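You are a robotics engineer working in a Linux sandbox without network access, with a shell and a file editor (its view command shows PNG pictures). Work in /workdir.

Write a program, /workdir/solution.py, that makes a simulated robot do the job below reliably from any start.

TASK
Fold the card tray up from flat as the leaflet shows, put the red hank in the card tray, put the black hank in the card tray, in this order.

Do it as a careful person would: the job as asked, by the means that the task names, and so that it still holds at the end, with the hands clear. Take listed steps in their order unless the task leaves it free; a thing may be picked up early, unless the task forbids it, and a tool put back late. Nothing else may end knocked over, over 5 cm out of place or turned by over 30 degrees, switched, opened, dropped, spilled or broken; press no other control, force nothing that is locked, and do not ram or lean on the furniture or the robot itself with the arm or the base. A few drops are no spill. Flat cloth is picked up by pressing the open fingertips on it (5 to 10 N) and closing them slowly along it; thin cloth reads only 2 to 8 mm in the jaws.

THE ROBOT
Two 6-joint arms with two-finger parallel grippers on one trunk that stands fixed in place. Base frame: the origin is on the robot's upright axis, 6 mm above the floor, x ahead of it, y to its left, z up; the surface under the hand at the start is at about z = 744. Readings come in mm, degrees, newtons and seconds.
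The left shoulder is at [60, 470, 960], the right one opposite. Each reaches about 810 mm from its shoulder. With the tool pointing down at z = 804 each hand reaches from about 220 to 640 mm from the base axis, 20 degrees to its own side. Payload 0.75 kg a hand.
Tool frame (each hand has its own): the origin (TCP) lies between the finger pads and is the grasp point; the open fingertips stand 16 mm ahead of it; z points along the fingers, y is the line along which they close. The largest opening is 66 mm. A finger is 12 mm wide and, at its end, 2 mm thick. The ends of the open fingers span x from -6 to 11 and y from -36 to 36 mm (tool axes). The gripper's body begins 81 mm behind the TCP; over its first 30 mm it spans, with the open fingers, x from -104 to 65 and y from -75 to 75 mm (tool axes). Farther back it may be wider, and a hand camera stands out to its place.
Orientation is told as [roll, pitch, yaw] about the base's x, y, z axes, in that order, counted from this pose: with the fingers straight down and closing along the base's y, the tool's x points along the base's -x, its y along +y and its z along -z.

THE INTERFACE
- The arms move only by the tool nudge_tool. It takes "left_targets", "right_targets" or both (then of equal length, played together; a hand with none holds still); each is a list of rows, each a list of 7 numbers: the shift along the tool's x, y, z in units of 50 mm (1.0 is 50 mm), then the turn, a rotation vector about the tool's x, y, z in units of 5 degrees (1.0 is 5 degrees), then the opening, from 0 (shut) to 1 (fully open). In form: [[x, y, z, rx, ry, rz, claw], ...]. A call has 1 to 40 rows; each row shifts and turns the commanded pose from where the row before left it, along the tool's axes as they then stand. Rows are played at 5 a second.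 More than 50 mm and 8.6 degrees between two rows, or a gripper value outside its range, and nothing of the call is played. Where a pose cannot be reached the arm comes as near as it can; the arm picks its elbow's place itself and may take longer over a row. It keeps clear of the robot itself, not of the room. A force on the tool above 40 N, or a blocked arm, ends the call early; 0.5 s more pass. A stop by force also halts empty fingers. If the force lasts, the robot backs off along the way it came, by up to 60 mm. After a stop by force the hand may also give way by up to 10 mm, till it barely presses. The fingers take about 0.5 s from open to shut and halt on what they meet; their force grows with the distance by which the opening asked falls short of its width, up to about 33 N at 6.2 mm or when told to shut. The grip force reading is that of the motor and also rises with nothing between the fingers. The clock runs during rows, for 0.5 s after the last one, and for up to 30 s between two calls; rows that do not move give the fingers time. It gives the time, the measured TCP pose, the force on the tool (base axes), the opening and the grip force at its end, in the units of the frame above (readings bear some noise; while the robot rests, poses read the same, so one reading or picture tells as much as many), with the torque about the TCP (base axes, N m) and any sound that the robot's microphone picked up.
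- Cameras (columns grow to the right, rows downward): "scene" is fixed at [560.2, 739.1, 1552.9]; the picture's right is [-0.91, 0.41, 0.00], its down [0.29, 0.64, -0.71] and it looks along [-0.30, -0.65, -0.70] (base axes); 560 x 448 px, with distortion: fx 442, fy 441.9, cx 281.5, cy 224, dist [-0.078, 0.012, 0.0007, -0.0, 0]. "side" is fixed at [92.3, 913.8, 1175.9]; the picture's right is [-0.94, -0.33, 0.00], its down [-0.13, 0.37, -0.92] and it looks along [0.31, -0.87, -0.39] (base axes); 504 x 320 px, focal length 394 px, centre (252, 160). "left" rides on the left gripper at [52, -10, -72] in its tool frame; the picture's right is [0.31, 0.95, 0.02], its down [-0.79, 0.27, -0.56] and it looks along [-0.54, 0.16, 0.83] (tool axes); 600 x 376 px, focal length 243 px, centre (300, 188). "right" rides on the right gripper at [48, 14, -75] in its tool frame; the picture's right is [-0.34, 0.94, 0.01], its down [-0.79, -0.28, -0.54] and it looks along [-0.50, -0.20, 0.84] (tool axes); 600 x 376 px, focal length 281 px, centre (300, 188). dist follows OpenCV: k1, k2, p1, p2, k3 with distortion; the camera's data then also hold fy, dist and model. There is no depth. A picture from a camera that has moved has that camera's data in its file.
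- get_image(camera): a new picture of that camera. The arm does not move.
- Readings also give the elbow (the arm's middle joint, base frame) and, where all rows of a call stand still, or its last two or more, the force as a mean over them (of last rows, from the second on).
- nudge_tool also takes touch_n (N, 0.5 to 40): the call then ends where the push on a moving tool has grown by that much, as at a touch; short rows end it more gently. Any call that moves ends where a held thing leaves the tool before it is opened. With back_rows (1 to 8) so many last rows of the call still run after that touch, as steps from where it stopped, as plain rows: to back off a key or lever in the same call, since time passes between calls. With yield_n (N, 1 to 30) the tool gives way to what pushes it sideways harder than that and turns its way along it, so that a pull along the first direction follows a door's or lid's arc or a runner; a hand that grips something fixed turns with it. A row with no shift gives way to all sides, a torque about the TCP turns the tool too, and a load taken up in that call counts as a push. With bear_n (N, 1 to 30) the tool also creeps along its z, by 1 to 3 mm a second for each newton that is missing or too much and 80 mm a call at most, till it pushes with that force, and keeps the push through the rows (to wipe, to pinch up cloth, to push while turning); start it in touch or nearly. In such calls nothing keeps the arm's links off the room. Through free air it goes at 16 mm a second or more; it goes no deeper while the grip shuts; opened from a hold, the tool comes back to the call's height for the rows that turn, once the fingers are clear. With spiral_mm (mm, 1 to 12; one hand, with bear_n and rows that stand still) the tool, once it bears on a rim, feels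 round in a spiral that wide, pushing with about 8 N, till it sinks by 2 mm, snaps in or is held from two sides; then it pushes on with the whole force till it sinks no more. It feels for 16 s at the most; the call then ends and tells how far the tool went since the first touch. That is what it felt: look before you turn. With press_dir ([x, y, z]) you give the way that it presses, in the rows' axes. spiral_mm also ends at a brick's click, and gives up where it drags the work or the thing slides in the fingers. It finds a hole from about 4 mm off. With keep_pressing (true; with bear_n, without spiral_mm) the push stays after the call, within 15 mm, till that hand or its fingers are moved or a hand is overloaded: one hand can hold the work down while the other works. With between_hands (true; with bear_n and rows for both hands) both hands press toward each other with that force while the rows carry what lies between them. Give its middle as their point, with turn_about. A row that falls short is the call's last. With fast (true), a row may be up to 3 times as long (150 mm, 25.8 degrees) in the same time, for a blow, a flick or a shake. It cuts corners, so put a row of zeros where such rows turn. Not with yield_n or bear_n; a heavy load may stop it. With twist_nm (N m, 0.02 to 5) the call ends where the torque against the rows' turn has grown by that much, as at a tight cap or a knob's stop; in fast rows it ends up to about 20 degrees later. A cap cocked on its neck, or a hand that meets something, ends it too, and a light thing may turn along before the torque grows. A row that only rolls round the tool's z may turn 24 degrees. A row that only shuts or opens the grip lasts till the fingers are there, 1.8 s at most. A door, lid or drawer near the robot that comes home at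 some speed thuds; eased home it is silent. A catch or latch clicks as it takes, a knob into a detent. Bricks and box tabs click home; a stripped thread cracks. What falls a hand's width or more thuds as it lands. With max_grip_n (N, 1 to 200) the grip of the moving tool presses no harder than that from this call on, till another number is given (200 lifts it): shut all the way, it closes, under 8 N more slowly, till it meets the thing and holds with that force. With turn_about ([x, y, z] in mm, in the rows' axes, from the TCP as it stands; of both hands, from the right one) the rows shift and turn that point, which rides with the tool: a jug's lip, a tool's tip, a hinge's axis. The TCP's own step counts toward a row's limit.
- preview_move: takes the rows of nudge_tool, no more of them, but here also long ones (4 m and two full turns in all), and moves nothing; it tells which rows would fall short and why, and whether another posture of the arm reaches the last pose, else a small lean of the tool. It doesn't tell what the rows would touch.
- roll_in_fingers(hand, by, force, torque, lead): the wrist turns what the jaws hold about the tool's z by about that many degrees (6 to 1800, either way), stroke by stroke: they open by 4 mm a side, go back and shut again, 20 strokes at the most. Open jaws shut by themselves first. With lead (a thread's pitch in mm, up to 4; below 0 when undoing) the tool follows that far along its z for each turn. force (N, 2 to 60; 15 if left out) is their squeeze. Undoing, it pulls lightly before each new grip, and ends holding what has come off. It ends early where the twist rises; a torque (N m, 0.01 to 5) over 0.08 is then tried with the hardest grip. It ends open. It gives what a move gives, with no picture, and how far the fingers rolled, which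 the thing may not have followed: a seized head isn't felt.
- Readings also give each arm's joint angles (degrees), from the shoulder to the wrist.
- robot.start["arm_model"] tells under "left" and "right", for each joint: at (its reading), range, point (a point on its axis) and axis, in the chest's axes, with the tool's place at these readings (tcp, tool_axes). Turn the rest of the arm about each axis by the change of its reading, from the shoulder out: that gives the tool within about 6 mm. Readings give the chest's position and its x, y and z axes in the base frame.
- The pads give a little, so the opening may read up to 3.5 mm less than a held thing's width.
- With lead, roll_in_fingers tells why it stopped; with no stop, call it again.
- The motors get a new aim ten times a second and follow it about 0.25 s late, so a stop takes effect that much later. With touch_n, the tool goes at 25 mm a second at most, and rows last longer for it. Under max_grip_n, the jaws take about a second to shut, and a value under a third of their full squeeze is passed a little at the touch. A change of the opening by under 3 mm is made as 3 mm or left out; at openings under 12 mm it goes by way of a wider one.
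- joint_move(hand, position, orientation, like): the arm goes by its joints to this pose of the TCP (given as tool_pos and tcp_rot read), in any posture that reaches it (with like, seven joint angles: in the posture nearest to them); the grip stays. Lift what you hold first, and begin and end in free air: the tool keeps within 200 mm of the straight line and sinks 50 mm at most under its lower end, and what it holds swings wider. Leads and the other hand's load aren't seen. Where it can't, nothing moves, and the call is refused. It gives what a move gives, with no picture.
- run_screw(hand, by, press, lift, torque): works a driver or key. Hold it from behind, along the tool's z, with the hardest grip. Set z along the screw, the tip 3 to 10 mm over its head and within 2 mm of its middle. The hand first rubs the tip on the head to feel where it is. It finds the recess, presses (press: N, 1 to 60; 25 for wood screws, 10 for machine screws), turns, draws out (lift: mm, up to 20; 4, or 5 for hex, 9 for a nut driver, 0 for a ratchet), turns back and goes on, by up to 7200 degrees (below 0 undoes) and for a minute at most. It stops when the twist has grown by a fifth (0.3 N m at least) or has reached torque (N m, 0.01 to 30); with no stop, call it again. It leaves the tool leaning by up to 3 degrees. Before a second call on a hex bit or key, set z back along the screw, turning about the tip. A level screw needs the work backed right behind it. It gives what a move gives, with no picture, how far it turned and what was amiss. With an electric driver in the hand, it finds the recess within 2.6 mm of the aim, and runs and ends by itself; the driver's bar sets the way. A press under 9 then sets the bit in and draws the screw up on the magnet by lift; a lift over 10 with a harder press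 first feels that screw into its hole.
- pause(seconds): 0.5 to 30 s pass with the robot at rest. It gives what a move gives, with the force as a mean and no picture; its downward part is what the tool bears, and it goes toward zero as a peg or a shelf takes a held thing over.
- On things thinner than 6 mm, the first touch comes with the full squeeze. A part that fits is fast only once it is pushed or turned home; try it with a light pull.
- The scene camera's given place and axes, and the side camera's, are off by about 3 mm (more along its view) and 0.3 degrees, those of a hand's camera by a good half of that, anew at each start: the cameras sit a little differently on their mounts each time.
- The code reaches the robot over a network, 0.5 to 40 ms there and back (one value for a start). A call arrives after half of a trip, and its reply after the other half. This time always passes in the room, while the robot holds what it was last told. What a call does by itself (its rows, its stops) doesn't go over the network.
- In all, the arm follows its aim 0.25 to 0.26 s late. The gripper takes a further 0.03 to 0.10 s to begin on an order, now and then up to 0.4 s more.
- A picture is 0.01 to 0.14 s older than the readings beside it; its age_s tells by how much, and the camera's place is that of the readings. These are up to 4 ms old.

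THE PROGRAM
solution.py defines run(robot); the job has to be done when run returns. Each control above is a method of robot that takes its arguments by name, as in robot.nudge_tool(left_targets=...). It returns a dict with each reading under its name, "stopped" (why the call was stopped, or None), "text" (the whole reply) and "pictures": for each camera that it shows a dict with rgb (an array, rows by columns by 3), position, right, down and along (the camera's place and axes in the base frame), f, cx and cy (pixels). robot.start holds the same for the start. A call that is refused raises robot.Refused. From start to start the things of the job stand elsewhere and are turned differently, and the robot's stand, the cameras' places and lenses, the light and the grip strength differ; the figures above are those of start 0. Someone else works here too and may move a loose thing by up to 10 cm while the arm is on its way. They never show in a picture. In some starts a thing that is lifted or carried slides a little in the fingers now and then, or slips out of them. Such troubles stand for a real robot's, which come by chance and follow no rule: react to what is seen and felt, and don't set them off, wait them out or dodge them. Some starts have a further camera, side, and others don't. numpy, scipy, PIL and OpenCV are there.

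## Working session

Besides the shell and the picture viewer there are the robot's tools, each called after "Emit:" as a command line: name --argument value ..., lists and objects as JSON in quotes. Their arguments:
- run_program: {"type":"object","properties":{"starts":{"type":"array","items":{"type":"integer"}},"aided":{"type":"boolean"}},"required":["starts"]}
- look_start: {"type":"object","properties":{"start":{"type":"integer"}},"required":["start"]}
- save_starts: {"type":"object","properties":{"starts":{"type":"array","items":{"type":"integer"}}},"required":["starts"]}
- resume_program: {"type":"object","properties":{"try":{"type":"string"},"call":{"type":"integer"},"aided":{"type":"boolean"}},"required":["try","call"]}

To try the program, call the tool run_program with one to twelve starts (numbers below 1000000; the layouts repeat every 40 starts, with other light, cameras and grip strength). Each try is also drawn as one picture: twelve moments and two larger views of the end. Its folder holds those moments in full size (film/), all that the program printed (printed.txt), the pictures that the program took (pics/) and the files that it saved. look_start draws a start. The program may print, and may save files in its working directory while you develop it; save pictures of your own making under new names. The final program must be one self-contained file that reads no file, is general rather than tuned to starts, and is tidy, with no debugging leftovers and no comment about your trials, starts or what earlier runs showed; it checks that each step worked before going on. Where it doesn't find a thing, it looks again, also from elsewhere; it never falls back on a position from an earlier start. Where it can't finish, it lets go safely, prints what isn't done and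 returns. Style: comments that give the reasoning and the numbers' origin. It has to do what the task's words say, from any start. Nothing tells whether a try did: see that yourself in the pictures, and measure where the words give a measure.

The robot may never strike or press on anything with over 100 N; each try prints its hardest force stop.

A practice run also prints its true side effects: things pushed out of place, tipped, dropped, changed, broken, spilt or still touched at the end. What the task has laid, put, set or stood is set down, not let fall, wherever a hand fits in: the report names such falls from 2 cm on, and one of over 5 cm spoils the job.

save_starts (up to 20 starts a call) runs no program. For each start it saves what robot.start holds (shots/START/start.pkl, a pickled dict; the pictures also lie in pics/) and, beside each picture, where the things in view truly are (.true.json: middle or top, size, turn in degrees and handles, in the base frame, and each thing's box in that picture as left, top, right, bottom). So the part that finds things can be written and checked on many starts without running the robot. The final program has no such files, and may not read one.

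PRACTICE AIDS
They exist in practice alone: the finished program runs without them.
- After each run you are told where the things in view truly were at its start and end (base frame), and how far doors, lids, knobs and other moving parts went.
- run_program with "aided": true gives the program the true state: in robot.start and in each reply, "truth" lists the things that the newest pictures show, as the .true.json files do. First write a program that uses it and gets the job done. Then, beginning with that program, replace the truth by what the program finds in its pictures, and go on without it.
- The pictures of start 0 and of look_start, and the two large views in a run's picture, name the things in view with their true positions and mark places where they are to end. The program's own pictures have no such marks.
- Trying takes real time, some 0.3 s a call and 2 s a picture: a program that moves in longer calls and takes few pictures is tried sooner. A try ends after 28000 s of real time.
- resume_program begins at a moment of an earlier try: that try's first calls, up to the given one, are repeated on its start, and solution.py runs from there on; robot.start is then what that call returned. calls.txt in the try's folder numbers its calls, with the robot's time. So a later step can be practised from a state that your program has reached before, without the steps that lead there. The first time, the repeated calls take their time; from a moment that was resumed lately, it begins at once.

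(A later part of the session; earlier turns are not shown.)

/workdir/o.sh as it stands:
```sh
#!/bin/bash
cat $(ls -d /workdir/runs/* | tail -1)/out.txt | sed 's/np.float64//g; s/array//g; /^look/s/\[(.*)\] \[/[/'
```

Emit:
resume_program --try "021_start0" --call 82 --aided true

```text
start 0: the program ran to its end; ended at 251 s after 78 calls; force stops 0; side effects: none; picture: runs/024_start0/film.png
truly, at the start (base frame, mm): card tray middle [456.0, -8.0, 746.0], turned -98.0 degrees; red hank middle [319.0, 414.0, 756.0], turned -129.0 degrees; card tray inside top [460.0, -9.0, 747.0], turned -98.0 degrees; black hank middle [429.0, -391.0, 756.0], turned -161.0 degrees; card tray left front ear middle [376.0, 134.0, 746.0], turned to 0.0 degrees (shut 90.0, open 0.0); card tray left inner wall middle [482.0, 181.0, 746.0], turned to 0.0 degrees (shut 90.0, open 0.0); card tray left wall top middle [478.0, 151.0, 746.0], turned to 0.0 degrees (shut 90.0, open 0.0); card tray left outer wall middle [473.0, 120.0, 746.0], turned to 0.0 degrees (shut 90.0, open 0.0); card tray front wall middle [357.0, 5.0, 746.0], turned to 0.0 degrees (shut 90.0, open 0.0); card tray right front ear middle [340.0, -124.0, 746.0], turned to 0.0 degrees (shut 90.0, open 0.0); card tray left back ear middle [571.0, 108.0, 746.0], turned to 0.0 degrees (shut 90.0, open 0.0); card tray right outer wall middle [438.0, -137.0, 746.0], turned to 0.0 degrees (shut 90.0, open 0.0); card tray right wall top middle [434.0, -168.0, 746.0], turned to 0.0 degrees (shut 90.0, open 0.0); card tray right inner wall middle [430.0, -198.0, 746.0], turned to 0.0 degrees (shut 90.0, open 0.0); card tray back wall middle [555.0, -22.0, 746.0], turned to 0.0 degrees (shut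 90.0, open 0.0); card tray right back ear middle [536.0, -151.0, 746.0], turned to 0.0 degrees (shut 90.0, open 0.0)
truly, at the end (base frame, mm): card tray middle [390.0, 8.0, 746.0], turned -85.0 degrees; red hank middle [319.0, 414.0, 756.0], turned -129.0 degrees; card tray inside top [394.0, 8.0, 747.0], turned -85.0 degrees; black hank middle [429.0, -391.0, 756.0], turned -161.0 degrees; card tray back wall middle [489.0, 15.0, 746.0], turned to 0.0 degrees (shut 90.0, open 0.0); card tray left outer wall middle [379.0, 137.0, 746.0], turned to -0.0 degrees (shut 90.0, open 0.0); card tray left front ear middle [302.0, 132.0, 772.0], turned to -0.7 degrees (shut 90.0, open 0.0); card tray left wall top middle [377.0, 168.0, 746.0], turned to 0.1 degrees (shut 90.0, open 0.0); card tray right back ear middle [498.0, -115.0, 746.0], turned to 0.0 degrees (shut 90.0, open 0.0); card tray front wall middle [313.0, 1.0, 773.0], turned to 79.1 degrees (shut 90.0, open 0.0); card tray left inner wall middle [375.0, 199.0, 746.0], turned to -0.0 degrees (shut 90.0, open 0.0); card tray left back ear middle [478.0, 145.0, 746.0], turned to 0.0 degrees (shut 90.0, open 0.0); card tray right outer wall middle [400.0, -122.0, 746.0], turned to 0.0 degrees (shut 90.0, open 0.0); card tray right wall top middle [402.0, -152.0, 748.0], turned to 37.3 degrees (shut 90.0, open 0.0); card tray right inner wall middle [404.0, -175.0, 769.0], turned to 5.3 degrees (shut 90.0, open 0.0); card tray right front ear middle [323.0, -129.0, 772.0], turned to -1.4 degrees (shut 90.0, open 0.0)
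truly, parts that move: card tray left front ear turns from 90 (shut) to 0 (open) degrees: 0 at the start, -0.8 to 0 on the way, -0.7 at the end; card tray left inner wall turns from 90 (shut) to 0 (open) degrees: 0 at the start, 0 to 0 on the way, -0 at the end; card tray left wall top turns from 90 (shut) to 0 (open) degrees: 0 at the start, 0 to 0.2 on the way, 0.1 at the end; card tray left outer wall turns from 90 (shut) to 0 (open) degrees: 0 at the start, 0 to 0 on the way, -0 at the end; card tray front wall turns from 90 (shut) to 0 (open) degrees: 0 at the start, 0 to 134.5 on the way, 79.1 at the end; card tray right front ear turns from 90 (shut) to 0 (open) degrees: 0 at the start, -4.7 to 0 on the way, -1.4 at the end; card tray left back ear turns from 90 (shut) to 0 (open) degrees: 0 at the start, 0 to 0 on the way, 0 at the end; card tray right outer wall turns from 90 (shut) to 0 (open) degrees: 0 at the start, 0 to 0 on the way, 0 at the end
```

```bash
cd /workdir && bash o.sh | sed 's/Rt3. Ri. //'
```

```text
look 4 [385.21, 9.67, 2.97] [5, 0, 0, 0] | 386,8,746 y3 t0
  h 7 [23.4  6.8  2.3] [-1.  4. 17.] | 386,8,746 y3 t0
  h 8 [23.5  6.6  2.5] [ 1.  9. 32.] | 386,8,746 y3 t0
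hold 10 [23.4  6.7  2.6] [ 4. -0. 28.] | 386,8,746 y3 t0
slide 14 [-125.9  -26.4    0.5] [-9. -5.  3.] | 386,8,746 y3 t0
press 15 [-125.9  -26.4    0.6] [-11.  -5.   4.] | 386,8,746 y3 t0
('up', 3, (55.2)) 16 [-126.   -26.3    3.3] [-13.  -7.  -1.] F3 | 386,8,746 y3 t0
('up', 5, (55.2)) 17 [-125.8  -26.3    5.7] [-11.  -3.  -2.] F6 | 386,8,746 y3 t0
('up', 9, (55.2)) 18 [-125.3  -26.     9.6] [-9.  1. -5.] F10 | 386,8,746 y3 t0
('up', 19, (55.3)) 19 [-123.   -25.9   19.1] [-10.  -0.  -6.] F20 | 386,8,746 y3 t0
('up', 33, (55.0)) 20 [-116.8  -26.    31. ] [-12.  -1.  -2.] F34 | 386,8,746 y3 t0
('up', 53, (55.3)) 21 [-103.8  -25.8   45.1] [-12.  -5.   4.] F54 | 386,8,746 y3 t0
('up', 97, (56.2)) 22 [-63.5 -37.3  56.5] [-2. -2. -1.] F32 | 386,8,746 y3 t0
free 23 [-62.3 -37.6  75.7] [ 0. -0. -2.] F32 | 386,8,746 y3 t0
look 27 [385.14, 9.34, 3.06] [0, 0, 0, 0] F32 | 386,8,746 y3 t0
  h 31 [18.9 52.6  2.2] [ 0.  2. 16.] F32 | 387,8,746 y3 t0
  h 32 [18.8 53.3  2.6] [-1. -2.  6.] F32 | 387,8,746 y3 t0
hold 34 [18.9 53.1  2.3] [-0.  0. 12.] F32 | 387,8,746 y3 t0
120 37 [-63.  -53.7  39.4] [-8. -4.  3.] F103 | 387,8,746 y3 t0
128 38 [-51.1 -53.9  35.8] [-7.  0.  3.] F121 rf-3 | 387,8,746 y3 t0
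136 39 [-38.  -62.9  32.2] [-6.  0.  3.] F134 lf-1 rf-5 | 390,8,746 y4 t0
look 47 [388.95, 9.39, 4.92] [0, 0, 0, 0] F79 lf-1 rf-1 | 390,7,746 y5 t0
  h 51 [-22.4   7.9   2.1] [-0.  3. 15.] F79 lf-1 rf-1 | 390,8,746 y5 t0
  h 52 [-22.    8.1   1.8] [-8. -1. 23.] F79 lf-1 rf-1 | 390,8,746 y5 t0
hold 54 [-21.9   7.8   1.7] [-7.  3. 31.] F79 lf-1 rf-1 | 390,8,746 y5 t0
slide 58 [134.5 -54.9   1.5] [10.  1.  4.] F79 lf-1 rf-1 | 390,8,746 y5 t0
press 59 [132.7 -54.4   1.8] [ 8. -2.  5.] F79 lf-1 rf-1 | 390,8,746 y5 t0
('up', 6, (48.7)) 60 [119.2 -37.    7.5] [-3. -4.  0.] F79 B1 lf-1 rf-1 | 390,8,746 y5 t0
('up', 11, (17.0)) 61 [87.4 -9.9  5.5] [ 8.  5. -2.] F79 lf-1 rf-1 | 390,8,746 y5 t0
free 65 [121.4 -19.3  18.5] [-7. -5.  2.] F79 lf-1 rf-1 | 390,8,746 y5 t0
look 69 [388.78, 9.38, 4.67] [0, 2, 1, 5] F79 lf-1 rf-1 | 390,8,746 y5 t0
look 78 [388.79, 9.32, 4.87] [1, 0, 5, 0] F79 lf-1 rf-1 | 390,8,746 y5 t0
[388.794, 9.323, 4.869, 745.13, 203.809, 141.566, 55.918, 79.1, 0.0, -1.4, -0.7, 0.0, 0.0, 0.0, 37.3, 5.3, -0.0, 0.1, -0.0]
```

```bash
cd /workdir && ls && ls src dev && wc -l src/* dev/*
```

```text
dev
o.sh
pics
runs
shots
solution.py
src
start0
tmp
view.py
dev:
dbg.py
e1.py
e2.py
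e3.py
e4.py
e5.py
e6.py
head.py
kin0.py
lib0.py
off.py
p0.py
vis0.py
x0.py
x1.py
x2.py
x3.py
x4.py

src:
a_base.py
b_model.py
c_vision.py
d_motion.py
e_look.py
  106 src/a_base.py
   76 src/b_model.py
  210 src/c_vision.py
  139 src/d_motion.py
   54 src/e_look.py
   36 dev/dbg.py
   27 dev/e1.py
   31 dev/e2.py
   11 dev/e3.py
   34 dev/e4.py
   24 dev/e5.py
   18 dev/e6.py
    4 dev/head.py
   40 dev/kin0.py
   83 dev/lib0.py
   24 dev/off.py
   48 dev/p0.py
   56 dev/vis0.py
    1 dev/x0.py
   22 dev/x1.py
   19 dev/x2.py
   13 dev/x3.py
   21 dev/x4.py
 1097 total
```

```bash
cd /workdir && cat src/a_base.py src/b_model.py src/d_motion.py
```

```text
import re

import cv2
import numpy as np
from scipy.ndimage import map_coordinates
from scipy.spatial.transform import Rotation


class Failed(Exception):
    """A step could not be done."""


# ---------------------------------------------------------------- geometry (mm, degrees)

def vec(*a):
    return np.array(a, float)


def unit(v):
    return v / np.maximum(np.linalg.norm(v, axis=-1, keepdims=True), 1e-9)


def sin(a):
    return np.sin(np.radians(a))


def cos(a):
    return np.cos(np.radians(a))


def rot_x(a):
    c, s = cos(a), sin(a)
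    return np.array([[1, 0, 0], [0, c, -s], [0, s, c]])


def rot_y(a):
    c, s = cos(a), sin(a)
    return np.array([[c, 0, s], [0, 1, 0], [-s, 0, c]])


def rot_z(a):
    c, s = cos(a), sin(a)
    return np.array([[c, -s, 0], [s, c, 0], [0, 0, 1]])


def rot(turn):
    return cv2.Rodrigues(np.radians(turn))[0]


def turn_of(R):
    return Rotation.from_matrix(R).as_rotvec(degrees=True)


UP = vec(0, 0, 1)
DOWNWARD = np.diag([-1.0, 1, -1])  # the tool's axes at roll = pitch = yaw = 0


# ---------------------------------------------------------------- the arms

SIDE = {'left': 1, 'right': -1}
# Link lengths as robot.start["arm_model"] gives them; the upper arm is cranked.
UPPER_ARM, FOREARM, HAND = vec(59.55, 0, 300), 300.0, 199.74
FLANGE = np.array([[0, 0, 1.0], [0, 1, 0], [-1, 0, 0]])
JOINT_MIN, JOINT_MAX = vec(-175, -104, 2, -175, -105, -175), vec(175, 70, 178, 175, 126, 175)


def shoulder(hand):
    return vec(60, 470 * SIDE[hand], 960)


def forward(hand, q):
    """The tool's place and axes at joint angles q. The left arm's rolls count mirrored."""
    m = -SIDE[hand]
    upper = rot_z(m * q[0]) @ rot_y(q[1])
    fore = upper @ rot_y(q[2] - 90)
    last = fore @ rot_x(m * q[3]) @ rot_y(q[4]) @ rot_x(m * q[5])
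    return shoulder(hand) + upper @ UPPER_ARM + fore[:, 0] * FOREARM + last[:, 0] * HAND, last @ FLANGE


def inverse(hand, p, R):
    """The joint angles, elbow up, for a tool pose; None if it is too far."""
    m = -SIDE[hand]
    d = p - R[:, 2] * HAND - shoulder(hand)
    span, upper = np.linalg.norm(d), np.linalg.norm(UPPER_ARM)
    if span > upper + FOREARM - 1:
        return None
    yaw, rise = np.degrees([np.arctan2(d[1], d[0]), np.arcsin(d[2] / span)])
    at_shoulder, at_wrist = (np.degrees(np.arccos((a * a + span ** 2 - b * b) / (2 * a * span)))
                             for a, b in ((upper, FOREARM), (FOREARM, upper)))
    lift = 90 - rise - at_shoulder - np.degrees(np.arctan2(UPPER_ARM[0], UPPER_ARM[2]))
    pitch = at_wrist - rise
    M = (rot_z(yaw) @ rot_y(pitch)).T @ R @ FLANGE.T
    roll, bend, spin = np.degrees([np.arctan2(M[1, 0], -M[2, 0]), np.arccos(np.clip(M[0, 0], -1, 1)),
                                   np.arctan2(M[0, 1], M[0, 2])])
    return vec(m * yaw, lift, pitch - lift + 90, m * roll, bend, m * spin)


def read_pose(reply, hand):
    R = Rotation.from_euler('xyz', reply[hand + '_tcp_rot'], degrees=True).as_matrix()
    return np.array(reply[hand + '_tool_pos'], float), R @ DOWNWARD


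def read_joints(reply, hand):
    return np.delete(np.array(reply[hand + '_joint angles'], float), 2)  # the third is always 0


# ---------------------------------------------------------------- the model of tray, cameras and arms
# All that is estimated lies in one vector x. Tray axes: X across the tray, away from the robot, Y along
# it to the left, Z up, from the table under the middle of its floor. `side` is -1 for the long wall
# next to the robot and 1 for the far one; `end` is 1 for the left end and -1 for the right one.

SIGNS = (-1, 1)
PLACE, TABLE, SIZE = [0, 1, 2], [3], [4, 5, 6]  # x, y, yaw; table height; length, width, wall height
WALL = {-1: 7, 1: 8}  # crease angles, 0 when flat
EAR = {(-1, -1): 9, (-1, 1): 10, (1, -1): 11, (1, 1): 12}
OUTER, TOP, INNER = {-1: 13, 1: 16}, {-1: 14, 1: 17}, {-1: 15, 1: 18}
FLOOR = 6  # panels go by the index of their crease; the floor has none
MOUNT = {name: list(range(19 + 6 * i, 25 + 6 * i)) for i, name in enumerate(('scene', 'side', 'left', 'right'))}
ZERO = {'left': list(range(43, 49)), 'right': list(range(49, 55))}  # true joint angles less their readings
UNKNOWNS = 55

CARD = 3.0  # thickness
PLY = 3.4  # outer wall, ear and inner wall come to lie this far apart


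def blank(x):
    """Each panel of the flat blank as (index, parent, point on its crease, the crease's axis, outline).

    The cut's proportions are measured on rectified close views of the blank. Outlines run anticlockwise.
    """
    length, width, height = x[SIZE]
    l, w = length / 2, width / 2
    root, tip = l - PLY, l - PLY + 0.47 * width
    top, hem = l + height, l + 2 * height + PLY

    def strip(y0, y1, w0, w1):
        return [(-w0, y0), (w0, y0), (w1, y1), (-w1, y1)]

    def mirrored(outline, side, end):
        return (np.array(outline) * (side, end))[::side * end]

    panels = [(FLOOR, None, None, None, np.array(strip(-l, l, w, w)))]
    for side in SIGNS:
        outline = [(w, -root), (w + height, -root), (w + height, root), (w, root)]
        panels.append((WALL[side], FLOOR, (side * w, 0), (0, -side), mirrored(outline, side, 1)))
        for end in SIGNS:
            outline = [(w + 2.5, root), (w + height - 2, root), (w + height - 4, tip - 26),
                       (w + height - 17, tip), (w + 7.5, tip), (w + 3.5, tip - 4)]
            panels.append((EAR[side, end], WALL[side], (0, end * root), (end, 0), mirrored(outline, side, end)))
    for end in SIGNS:
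        for index, parent, outline in ((OUTER[end], FLOOR, strip(l, top, w + 1.5, w + 1.5)),
                                       (TOP[end], OUTER[end], strip(top, top + 2 * PLY, w - 2.5, w - 2.5)),
                                       (INNER[end], TOP[end], strip(top + 2 * PLY, hem, w - 2.5, w - 3.5))):
            panels.append((index, parent, (0, end * outline[0][1]), (end, 0), mirrored(outline, 1, end)))
        for side in SIGNS:
            tab = np.array(strip(hem, hem + CARD, 0.093 * width, 0.085 * width)) + (0.275 * width, 0)
            panels.append((('tab', side, end), INNER[end], None, None, mirrored(tab, side, end)))
    return panels


def folded(x):
    """The panels in the base frame: index -> (corners of the mid-plane, normal of the side that began on top)."""
    frames = {FLOOR: (rot_z(x[2]), vec(x[0], x[1], x[3] + CARD / 2))}
    out = {}
    for index, parent, point, axis, outline in blank(x):
        R, t = frames[parent or FLOOR]
        if axis:
            fold = rot_x(axis[0] * x[index]) if axis[0] else rot_y(axis[1] * x[index])
            point = vec(*point, 0)
            R, t = frames[index] = R @ fold, t + R @ (point - fold @ point)
        out[index] = outline @ R[:, :2].T + t, R[:, 2]
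    return out


def to_base(x, *p):
    return rot_z(x[2]) @ np.ravel(p) + x[[0, 1, 3]]


def to_tray(x, p):
    return (p - x[[0, 1, 3]]) @ rot_z(x[2])


# ---------------------------------------------------------------- moving the hands

FULL_GAP = 66.0
# In free air a joint stops this far short of its command (friction), and lies this far off it (weight).
SLACK, SAG = vec(0.1, 0.75, 0.5, 0.08, 0.3, 0.27), vec(0, 0.35, -0.1, 0, 0.1, 0)
STIFFNESS = vec(43, 265, 227, 50, 70, 10) * 1000  # N mm a radian, from how far pushes deflect the joints


def jacobian(hand, q):
    return np.array([forward(hand, q + d)[0] - forward(hand, q - d)[0] for d in np.eye(6)]).T / np.radians(2)


def fingertip(finger=0, gap=0.0):
    """The end of the finger on the tool's +y (1) or -y (-1) side, or the point between them, in tool axes."""
    return vec(3.3, finger * gap / 2, 16)


def leaning(spin, x=0.0, y=0.0):
    """Tool axes: straight down, turned by spin, then tipped so that the fingers point toward +x and +y."""
    return rot_x(y) @ rot_y(-x) @ rot_z(spin) @ DOWNWARD


def placed(tip, R, gap, finger=0):
    """The hand's pose (TCP, axes, opening) that puts a fingertip at a place."""
    return tip - R @ fingertip(finger, gap), R, gap


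def shifted(pose, by):
    return pose[0] + by, pose[1], pose[2]


class Hands:
    """Moves the hands to true poses, making up for the joints' zero errors and friction."""

    def __init__(self, robot):
        self.robot, self.reply = robot, robot.start
        self.x = np.zeros(UNKNOWNS)
        self.command = {h: read_pose(self.reply, h) for h in SIDE}
        self.gap = {h: float(np.clip(self.reply[h + '_finger_gap'], 0, FULL_GAP)) for h in SIDE}
        self.heading = {h: np.zeros(6) for h in SIDE}  # the way that each joint last turned

    def pose(self, hand):
        (p, R), q = read_pose(self.reply, hand), read_joints(self.reply, hand)
        (p0, R0), (p1, R1) = forward(hand, q), forward(hand, q + self.x[ZERO[hand]])
        return p + p1 - p0, R1 @ R0.T @ R, self.gap[hand]

    def tip(self, hand, finger=0):
        p, R, gap = self.pose(hand)
        return p + R @ fingertip(finger, gap)

    def rest(self, hand):
        """The command under which the hand would stay where it is, pressing on nothing."""
        q = read_joints(self.reply, hand)
        p, R = forward(hand, q + SLACK * self.heading[hand] - SAG)
        # Stops and pressing calls shift the robot's command unseen, but seldom turn it.
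        if np.linalg.norm(turn_of(R.T @ self.command[hand][1])) < 2.5:
            R = self.command[hand][1]
        return read_pose(self.reply, hand)[0] + p - forward(hand, q)[0], R

    def send(self, commands, **options):
        """Play lists of commanded poses, one row each. Gives why the robot stopped early, or None."""
        count = len(next(iter(commands.values())))
        for start in range(0, count, 40):
            rows = {}
            for hand, poses in commands.items():
                chain = [self.command[hand]] + poses[start:start + 40]
                rows[hand + '_targets'] = [
                    [float(v) for v in (*(b[0] - a[0]) @ a[1] / 50, *turn_of(a[1].T @ b[1]) / 5,
                                        np.clip(b[2] / FULL_GAP, 0, 1))] for a, b in zip(chain, chain[1:])]
            self.reply = self.robot.nudge_tool(**rows, **options)
            stopped = self.reply['stopped']
            row = re.search(r'row (\d+)', stopped or '')
            self.played = min(count, start + (int(row.group(1)) if row else 40))
            for hand, poses in commands.items():
                self.command[hand], self.gap[hand] = poses[self.played - 1][:2], poses[self.played - 1][2]
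            if stopped:
                return stopped
        return None

    def move(self, paths, step=20.0, **options):
        """Move hands through their lists of poses, by `step` mm a row at most."""
        chains = {hand: [self.pose(hand)] for hand in paths}
        for goals in zip(*paths.values()):
            legs = [(chain, chain[-1], goal, turn_of(chain[-1][1].T @ goal[1]))
                    for chain, goal in zip(chains.values(), goals)]
            rows = 1 + int(max(max(np.linalg.norm(b[0] - a[0]) / step, np.linalg.norm(turn) / 5)
                               for _, a, b, turn in legs))
            for chain, a, b, turn in legs:
                chain += [(a[0] + t * (b[0] - a[0]), a[1] @ rot(t * turn), a[2] + t * (b[2] - a[2]))
                          for t in np.arange(1, rows + 1) / rows]
        commands, headings = {}, {}
        for hand, chain in chains.items():
            joints = [inverse(hand, p, R) for p, R, _ in chain]
            if any(q is None for q in joints):
                raise Failed(f'a place is out of the {hand} arm\'s reach')
            self.command[hand] = self.rest(hand)
            commands[hand], headings[hand] = [], [self.heading[hand]]
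            for before, q, (_, _, gap) in zip(joints, joints[1:], chain[1:]):
                headings[hand].append(np.clip(headings[hand][-1] + (q - before) / 0.1, -1, 1))
                q = q - self.x[ZERO[hand]] + SLACK * headings[hand][-1] - SAG
                commands[hand].append((*forward(hand, q), gap))
        stopped = self.send(commands, **options)
        for hand in paths:
            self.heading[hand] = headings[hand][self.played]
        return stopped

    def give(self, hand):
        """The matrix of how far (mm) the command must lead the hand to push with 1 N: the joints are springs."""
        J = jacobian(hand, read_joints(self.reply, hand))
        return J / STIFFNESS @ J.T

    def shift(self, hand, steps, **options):
        """Shift the command, one step a row, keeping whatever push it has built up."""
        p, R = self.command[hand]
        return self.send({hand: [(p + d, R, self.gap[hand]) for d in np.cumsum(steps, 0)]}, **options)

    def bear(self, hand, force, steps, **options):
        """Shift while the robot keeps up a force. Its command has to creep the way that the arm gives."""
        way = unit(self.give(hand) @ force)
        return self.shift(hand, steps, bear_n=float(np.clip(force @ way, 1, 30)),
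                          press_dir=[float(v) for v in way @ self.command[hand][1]], **options)

    def force(self, hand):
        return np.array(self.reply[hand + '_wrist_force'], float)

    def ease(self, hand):
        """Take the push out of a hand's command."""
        for _ in range(3):
            if np.linalg.norm(self.force(hand)) > 5:
                self.shift(hand, [self.give(hand) @ self.force(hand) * 0.2] * 4)

    def swing(self, hand, start, goal):
        """Poses from one to another along which each joint turns evenly."""
        q0, q1 = inverse(hand, *start[:2]), inverse(hand, *goal[:2])
        if q0 is None or q1 is None:
            raise Failed(f'a place is out of the {hand} arm\'s reach')
        return [(*forward(hand, q0 + t * (q1 - q0)), goal[2]) for t in np.linspace(0.125, 1, 8)]
```

```bash
cd /workdir && cat src/c_vision.py src/e_look.py
```

```text
# ---------------------------------------------------------------- pictures

class Shot:
    """One picture, sorted into card (1), grey table (-1) and anything else (0)."""

    def __init__(self, name, picture, reply, palettes):
        self.name = name
        self.position = np.array(picture['position'], float)
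        self.axes = np.array([picture[k] for k in ('right', 'down', 'along')], float).T
        self.focal = vec(picture['f'], picture.get('fy', picture['f']))
        self.centre = vec(picture['cx'], picture['cy']) - 0.5
        self.dist = picture.get('dist')
        self.joints = read_joints(reply, name) if name in SIDE else None
        self.tool = read_pose(reply, name) if name in SIDE else None
        rgb = cv2.GaussianBlur(np.asarray(picture['rgb'], np.float32), (0, 0), 0.7)
        self.size = np.array(rgb.shape[1::-1])
        self.light = rgb.mean(2) / np.percentile(rgb.mean(2), 90)
        # Ratios of colours do not change with shade. A camera's cast is taken from all its pictures: the table
        # and the card are the two commonest values of red over blue that lie 0.25 to 0.55 (as a log) apart.
        r, g, b = np.log(rgb + 6).transpose(2, 0, 1)
        warm, green, lit = r - b, g - (r + b) / 2, self.light > 0.5
        counts = palettes[name] = palettes.get(name, 0) + np.histogram(warm[lit], 150, (-0.4, 1.1))[0]
        counts = np.convolve(counts, np.hanning(7), 'same')
        apart = np.arange(150) - np.arange(150)[:, None]
        pairs = np.outer(counts, counts) * ((apart > 22) & (apart < 58))
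        grey, brown = np.array(np.unravel_index(pairs.argmax(), pairs.shape)) / 100 - 0.395
        self.warm = (warm - grey) / (brown - grey)
        self.green = green - np.median(green[lit & (abs(self.warm) < 0.3)] if (lit & (abs(self.warm) < 0.3)).any() else 0)
        kind = np.clip(2 * self.warm - 1, -1, 1)
        # The robot is under 0.3 of the table's brightness. Card in shade is as dark, but keeps its colour.
        sure = np.clip((self.light - np.where(kind > 0, 0.15, 0.33)) / 0.08, 0, 1)
        self.card = (kind * sure * (abs(self.green - 0.04) < 0.2) * (self.warm < 2.2)).astype(np.float32)

    def camera(self, x):
        """Where the camera truly was, by the mount's and the joints' errors in x."""
        mount = x[MOUNT[self.name]]
        position, axes = self.position + self.axes @ mount[:3], self.axes @ rot(mount[3:])
        if self.joints is None:
            return position, axes
        (p0, R0), (p1, R1) = forward(self.name, self.joints), forward(self.name, self.joints + x[ZERO[self.name]])
        return p1 + R1 @ R0.T @ (position - p0), R1 @ R0.T @ axes

    def project(self, camera, points):
        d = (points - camera[0]) @ camera[1]
        uv = d[..., :2] / np.maximum(d[..., 2:], 1)
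        if self.dist is not None:
            k1, k2, p1, p2, k3 = self.dist
            u, v = uv[..., 0], uv[..., 1]
            r2 = np.minimum(u * u + v * v, 1.5)
            k = 1 + r2 * (k1 + r2 * (k2 + r2 * k3))
            uv = np.stack([u * k + 2 * p1 * u * v + p2 * (r2 + 2 * u * u),
                           v * k + 2 * p2 * u * v + p1 * (r2 + 2 * v * v)], -1)
        return self.centre + self.focal * uv

    def shape(self, camera, panels):
        """The picture that the panels would make: 1 on card, -1 beside it."""
        mask = np.zeros(self.size[::-1] * 2, np.uint8)
        for corners, normal in panels.values():
            solid = np.r_[corners + normal * CARD / 2, corners - normal * CARD / 2]
            depth = (solid - camera[0]) @ camera[1][:, 2] - 10
            front, back = depth > 0, depth <= 0
            if front.any():  # what lies behind the lens is cut off
                share = (depth[front, None] / (depth[front, None] - depth[back]))[..., None]
                cut = solid[front, None] + share * (solid[back] - solid[front, None])
                uv = self.project(camera, np.r_[solid[front], cut.reshape(-1, 3)])
                hull = cv2.convexHull(np.round((uv * 2 + 0.5) * 4).astype(np.int32))
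                cv2.fillConvexPoly(mask, hull, 200, shift=2)
        return cv2.resize(mask, None, fx=0.5, fy=0.5, interpolation=cv2.INTER_AREA) / 100.0 - 1


def sample(image, uv):
    return map_coordinates(image, [uv[..., 1], uv[..., 0]], order=1)


def corner_table(panels):
    """All corners in one array, with their panels' normals."""
    return (np.concatenate([c for c, _ in panels.values()]),
            np.concatenate([np.broadcast_to(n, c.shape) for c, n in panels.values()]))


def match_outline(shot, x, reach):
    """Seek the model's outline in a picture, up to `reach` pixels across it.

    Gives a function of (x, corner table) for the misses in pixels, and how many points had card on both
    sides or table on both sides.
    """
    camera, panels = shot.camera(x), folded(x)
    corners, normals = corner_table(panels)
    sizes = np.cumsum([0] + [len(c) for c, _ in panels.values()])
    following = np.concatenate([np.roll(np.arange(a, b), -1) for a, b in zip(sizes, sizes[1:])])
    counts = (np.linalg.norm(corners[following] - corners, axis=1) / 6).astype(int)
    first = np.repeat(np.arange(len(corners)), counts)
    share = np.concatenate([(np.arange(n) + 0.5) / max(n, 1) for n in counts])[:, None]
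    first, share = np.r_[first, first], np.r_[share, share]  # either side of an edge may face the table
    second = following[first]
    points, along = corners[first] + share * (corners[second] - corners[first]), corners[second] - corners[first]
    uv = shot.project(camera, points)
    across = unit(shot.project(camera, points + unit(along)) - uv)[:, ::-1] * (1, -1)
    across[len(across) // 2:] *= -1
    face = np.sign(((shot.project(camera, points + normals[first]) - uv) * across).sum(1))[:, None] * CARD / 2
    uv = shot.project(camera, points + face * normals[first])
    shape = shot.shape(camera, panels)
    keep = ((sample(shape, uv + 1.5 * across) < -0.8) & (sample(shape, uv + 4 * across) < -0.8)
            & ((points - camera[0]) @ camera[1][:, 2] > 20) & (sample(shape, uv - across) > 0))
    first, second, share, face, uv, across = (a[keep] for a in (first, second, share, face, uv, across))

    half = int(np.clip(reach / 2, 5, 14))  # the window on each side, in half pixels
    steps = np.arange(-2 * reach - half, 2 * reach + half + 1) / 2
    line = sample(shot.card, uv[:, None] + steps[:, None] * across[:, None])
    windows = np.lib.stride_tricks.sliding_window_view(line, 2 * half + 1, axis=1)
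    inside, outside = windows[..., :half].mean(2), -windows[..., half + 1:].mean(2)
    score, steps, rows = inside + outside, steps[half:-half], np.arange(len(uv))
    best = np.clip((score - 0.3 * abs(steps) / reach).argmax(1), 1, len(steps) - 2) if len(uv) else rows
    before, at, after = (score[rows, best + k] for k in (-1, 0, 1))
    shift = steps[best] + np.clip((before - after) / np.minimum(before - 2 * at + after, -1e-6), -2, 2) / 4
    found = (inside[rows, best] > 0.3) & (outside[rows, best] > 0.3) & (abs(shift) < reach - 0.4)
    wrong = int((~found & (inside[:, 2 * reach] * outside[:, 2 * reach] < -0.4)).sum())
    first, second, share, face, across = (a[found] for a in (first, second, share, face, across))
    goal = (uv[found] * across).sum(1) + shift[found]

    def misses(x, table):
        corners, normals = table
        points = corners[first] + share * (corners[second] - corners[first]) + face * normals[first]
        return (shot.project(shot.camera(x), points) * across).sum(1) - goal

    return misses, wrong


def match_fingers(shot, x, reach):
    """The same for the open fingertips, which tie a hand's camera to its tool."""
    # The three edges that bound a fingertip as its camera sees it (tool axes), from many pictures.
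    edges = np.array([[(8.1, 35.9, 16), (12.15, 44.5, -4)], [(-1.55, 33.2, 16), (8.1, 33.2, 16)],
                      [(-1.55, 33.2, 16), (-8.7, 35.2, -4)]])
    edges = np.r_[edges, edges * (1, -1, 1)].repeat(6, 0)
    along = edges[:, 1] - edges[:, 0]
    points = edges[:, 0] + np.tile(np.linspace(0.2, 0.8, 6), 6)[:, None] * along
    p, R = shot.tool

    def seen(x, points):
        mount = x[MOUNT[shot.name]]
        return shot.project((shot.position + shot.axes @ mount[:3], shot.axes @ rot(mount[3:])), points @ R.T + p)

    uv = seen(x, points)
    across = unit(seen(x, points + unit(along)) - uv)[:, ::-1] * (1, -1)
    middle = vec(5, 0, 0) + np.sign(points) * (0, 38, 0)
    across *= np.sign(((uv - seen(x, middle)) * across).sum(1))[:, None]
    steps = np.arange(-4 * reach - 4, 4 * reach + 5) / 4
    line = sample(shot.light, uv[:, None] + steps[:, None] * across[:, None])
    rise = (line[:, 8:] - line[:, :-8]) * (line[:, :-8] < 0.5)
    found = rise.max(1) > 0.15
    goal = (uv * across).sum(1) + steps[4:-4][rise.argmax(1)]
    return (lambda x, table: 3 * ((seen(x, points) * across).sum(1) - goal)[found]), 0


def refine(x, prior, spread, matchers, reaches):
    """Fit the unknowns that have a spread to the pictures, seeking ever nearer. Gives x, hits and misses."""
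    x, free = x.copy(), np.flatnonzero(spread)
    nudges = np.eye(UNKNOWNS)[free] * 0.01
    for reach in reaches:
        matches = [match(shot, x, reach) for match, shot in matchers]
        scale = max(0.7, reach / 5)

        def misses(y, index=None):
            table = corner_table(folded(y))
            return [m(y, table) if index is None or index < MOUNT['scene'][0]
                    or index in MOUNT[shot.name] + ZERO.get(shot.name, []) else None
                    for (m, _), (_, shot) in zip(matches, matchers)]

        parts = misses(x)
        miss = np.concatenate(parts)
        J = np.array([np.concatenate([0 * a if b is None else (b - a) / 0.01 for a, b in zip(parts, misses(x + d, i))])
                      for i, d in zip(free, nudges)]).T
        step, stiff = np.zeros(len(free)), np.diag(spread[free] ** -2.0)
        for _ in range(6):  # points along one edge err together, so each counts for a ninth
            weight = 1 / (scale ** 2 + (miss + J @ step) ** 2) / 9
            information = J.T @ (J * weight[:, None]) + stiff
            step = np.linalg.solve(information, stiff @ (prior - x)[free] - J.T @ (weight * miss))
        x[free] += step
    doubt = np.zeros(UNKNOWNS)
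    doubt[free] = np.sqrt(np.diag(np.linalg.inv(information)))
    return x, misses(x), [wrong for _, wrong in matches], doubt


def from_above(shot, x, image, z, cell):
    """A picture's values laid on the level z: x from 100 to 750 down the rows, y from -700 to 700."""
    grid = np.stack(np.meshgrid(np.arange(100, 750, cell), np.arange(-700, 700, cell), [z], indexing='ij'), -1)[:, :, 0]
    camera = shot.camera(x)
    return sample(image, shot.project(camera, grid)) * ((grid - camera[0]) @ camera[1][:, 2] > 20), grid


def find_blank(shots, x):
    """The place, turn and rough size of the flat blank: its cut is tried everywhere on the table."""
    cell, best = 5, (0, x)
    view = sum(from_above(shot, x, shot.card, x[3] + CARD, cell)[0] for shot in shots)
    view = cv2.copyMakeBorder(np.clip(view, -1, 1).astype(np.float32), *[64] * 4, cv2.BORDER_CONSTANT)
    for scale in (0.92, 1.0, 1.08):
        for yaw in range(-90, 90, 4):
            y = x.copy()
            y[PLACE], y[SIZE] = (0, 0, yaw), x[SIZE] * scale
            cut = np.zeros((129, 129), np.uint8)
            for corners, _ in folded(y).values():
                cv2.fillConvexPoly(cut, np.round(corners[:, 1::-1] / cell + 64).astype(np.int32), 1)
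            kernel = 2.0 * cut - cv2.dilate(cut, np.ones((9, 9)))
            fit = cv2.matchTemplate(view, kernel.astype(np.float32), cv2.TM_CCORR) / abs(kernel).sum()
            if fit.max() > best[0]:
                y[:2] = np.array(np.unravel_index(fit.argmax(), fit.shape)) * cell + (100, -700)
                best = fit.max(), y
    return best


# ---------------------------------------------------------------- looking

class Eyes(Hands):
    """Keeps x, the estimate of tray, cameras and arms, up to date."""

    def __init__(self, robot):
        super().__init__(robot)
        self.palettes = {}
        self.fixed = [name for name in ('scene', 'side') if name in robot.start['pictures']]
        for name, picture in robot.start['pictures'].items():
            Shot(name, picture, robot.start, self.palettes)

    def shoot(self, name):
        return Shot(name, self.robot.get_image(camera=name)['pictures'][name], self.reply, self.palettes)

    def park(self):
        """Both hands high and wide, out of the fixed cameras' view of the table's middle."""
        self.move({h: self.swing(h, self.pose(h), (vec(300, 430 * s, 1030), leaning(-45 * s), FULL_GAP))
                   for h, s in SIDE.items()}, 35)

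    def survey(self):
        """Find the blank, and calibrate cameras and arms on its outline."""
        guess = np.zeros(UNKNOWNS)
        guess[TABLE], guess[SIZE] = 747, (215, 145, 57)
        spread = np.zeros(UNKNOWNS)
        spread[PLACE + TABLE + SIZE] = 50, 50, 20, 8, 20, 12, 5
        for name in self.fixed:
            spread[MOUNT[name]] = 3, 3, 6, 0.35, 0.35, 0.35
        for hand in SIDE:
            spread[MOUNT[hand] + ZERO[hand]] = 1.5, 2, 2.5, 0.17, 0.17, 0.17, 1.5, 0.6, 0.6, 3, 2, 2
        self.park()
        shots = [self.shoot(name) for name in self.fixed]
        score, guess = find_blank(shots[:1], guess)
        matchers = [(match_outline, shot) for shot in shots]
        x = refine(guess, guess, spread, matchers, (10, 6, 3))[0]
        for hand, s in SIDE.items():
            home = self.pose(hand)
            for spin, lean_x, lean_y, aim, height in ((90, 10, 10, (-30, 150), 130), (45, 15, 25, (0, 20), 170),
                                                      (0, 10, 15, (-90, 30), 130), (135, 5, 25, (20, 80), 130),
                                                      (90, 5, 42, (0, 90), 100), (90, 0, 20, (-30, -20), 110)):
                R = leaning(-s * spin, lean_x, -s * lean_y)
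                tip = to_base(x, aim[0], s * aim[1], 0) + R[:, 2] * height / R[2, 2]
                tip[0] = np.clip(tip[0], 290, 400)
                while inverse(hand, tip + vec(10, -10 * s, 0), R) is None:
                    tip[1] += 10 * s
                self.move({hand: self.swing(hand, self.pose(hand), placed(tip, R, FULL_GAP))}, 35)
                shots.append(self.shoot(hand))
                matchers.append((match_outline, shots[-1]))
            matchers += [(match_fingers, shot) for shot in shots[-2:]]
            self.move({hand: self.swing(hand, self.pose(hand), home)}, 35)
        self.x, misses, wrong, _ = refine(x, guess, spread, matchers, (40, 25, 15, 8, 5, 3, 3))
        return shots, misses, wrong
```

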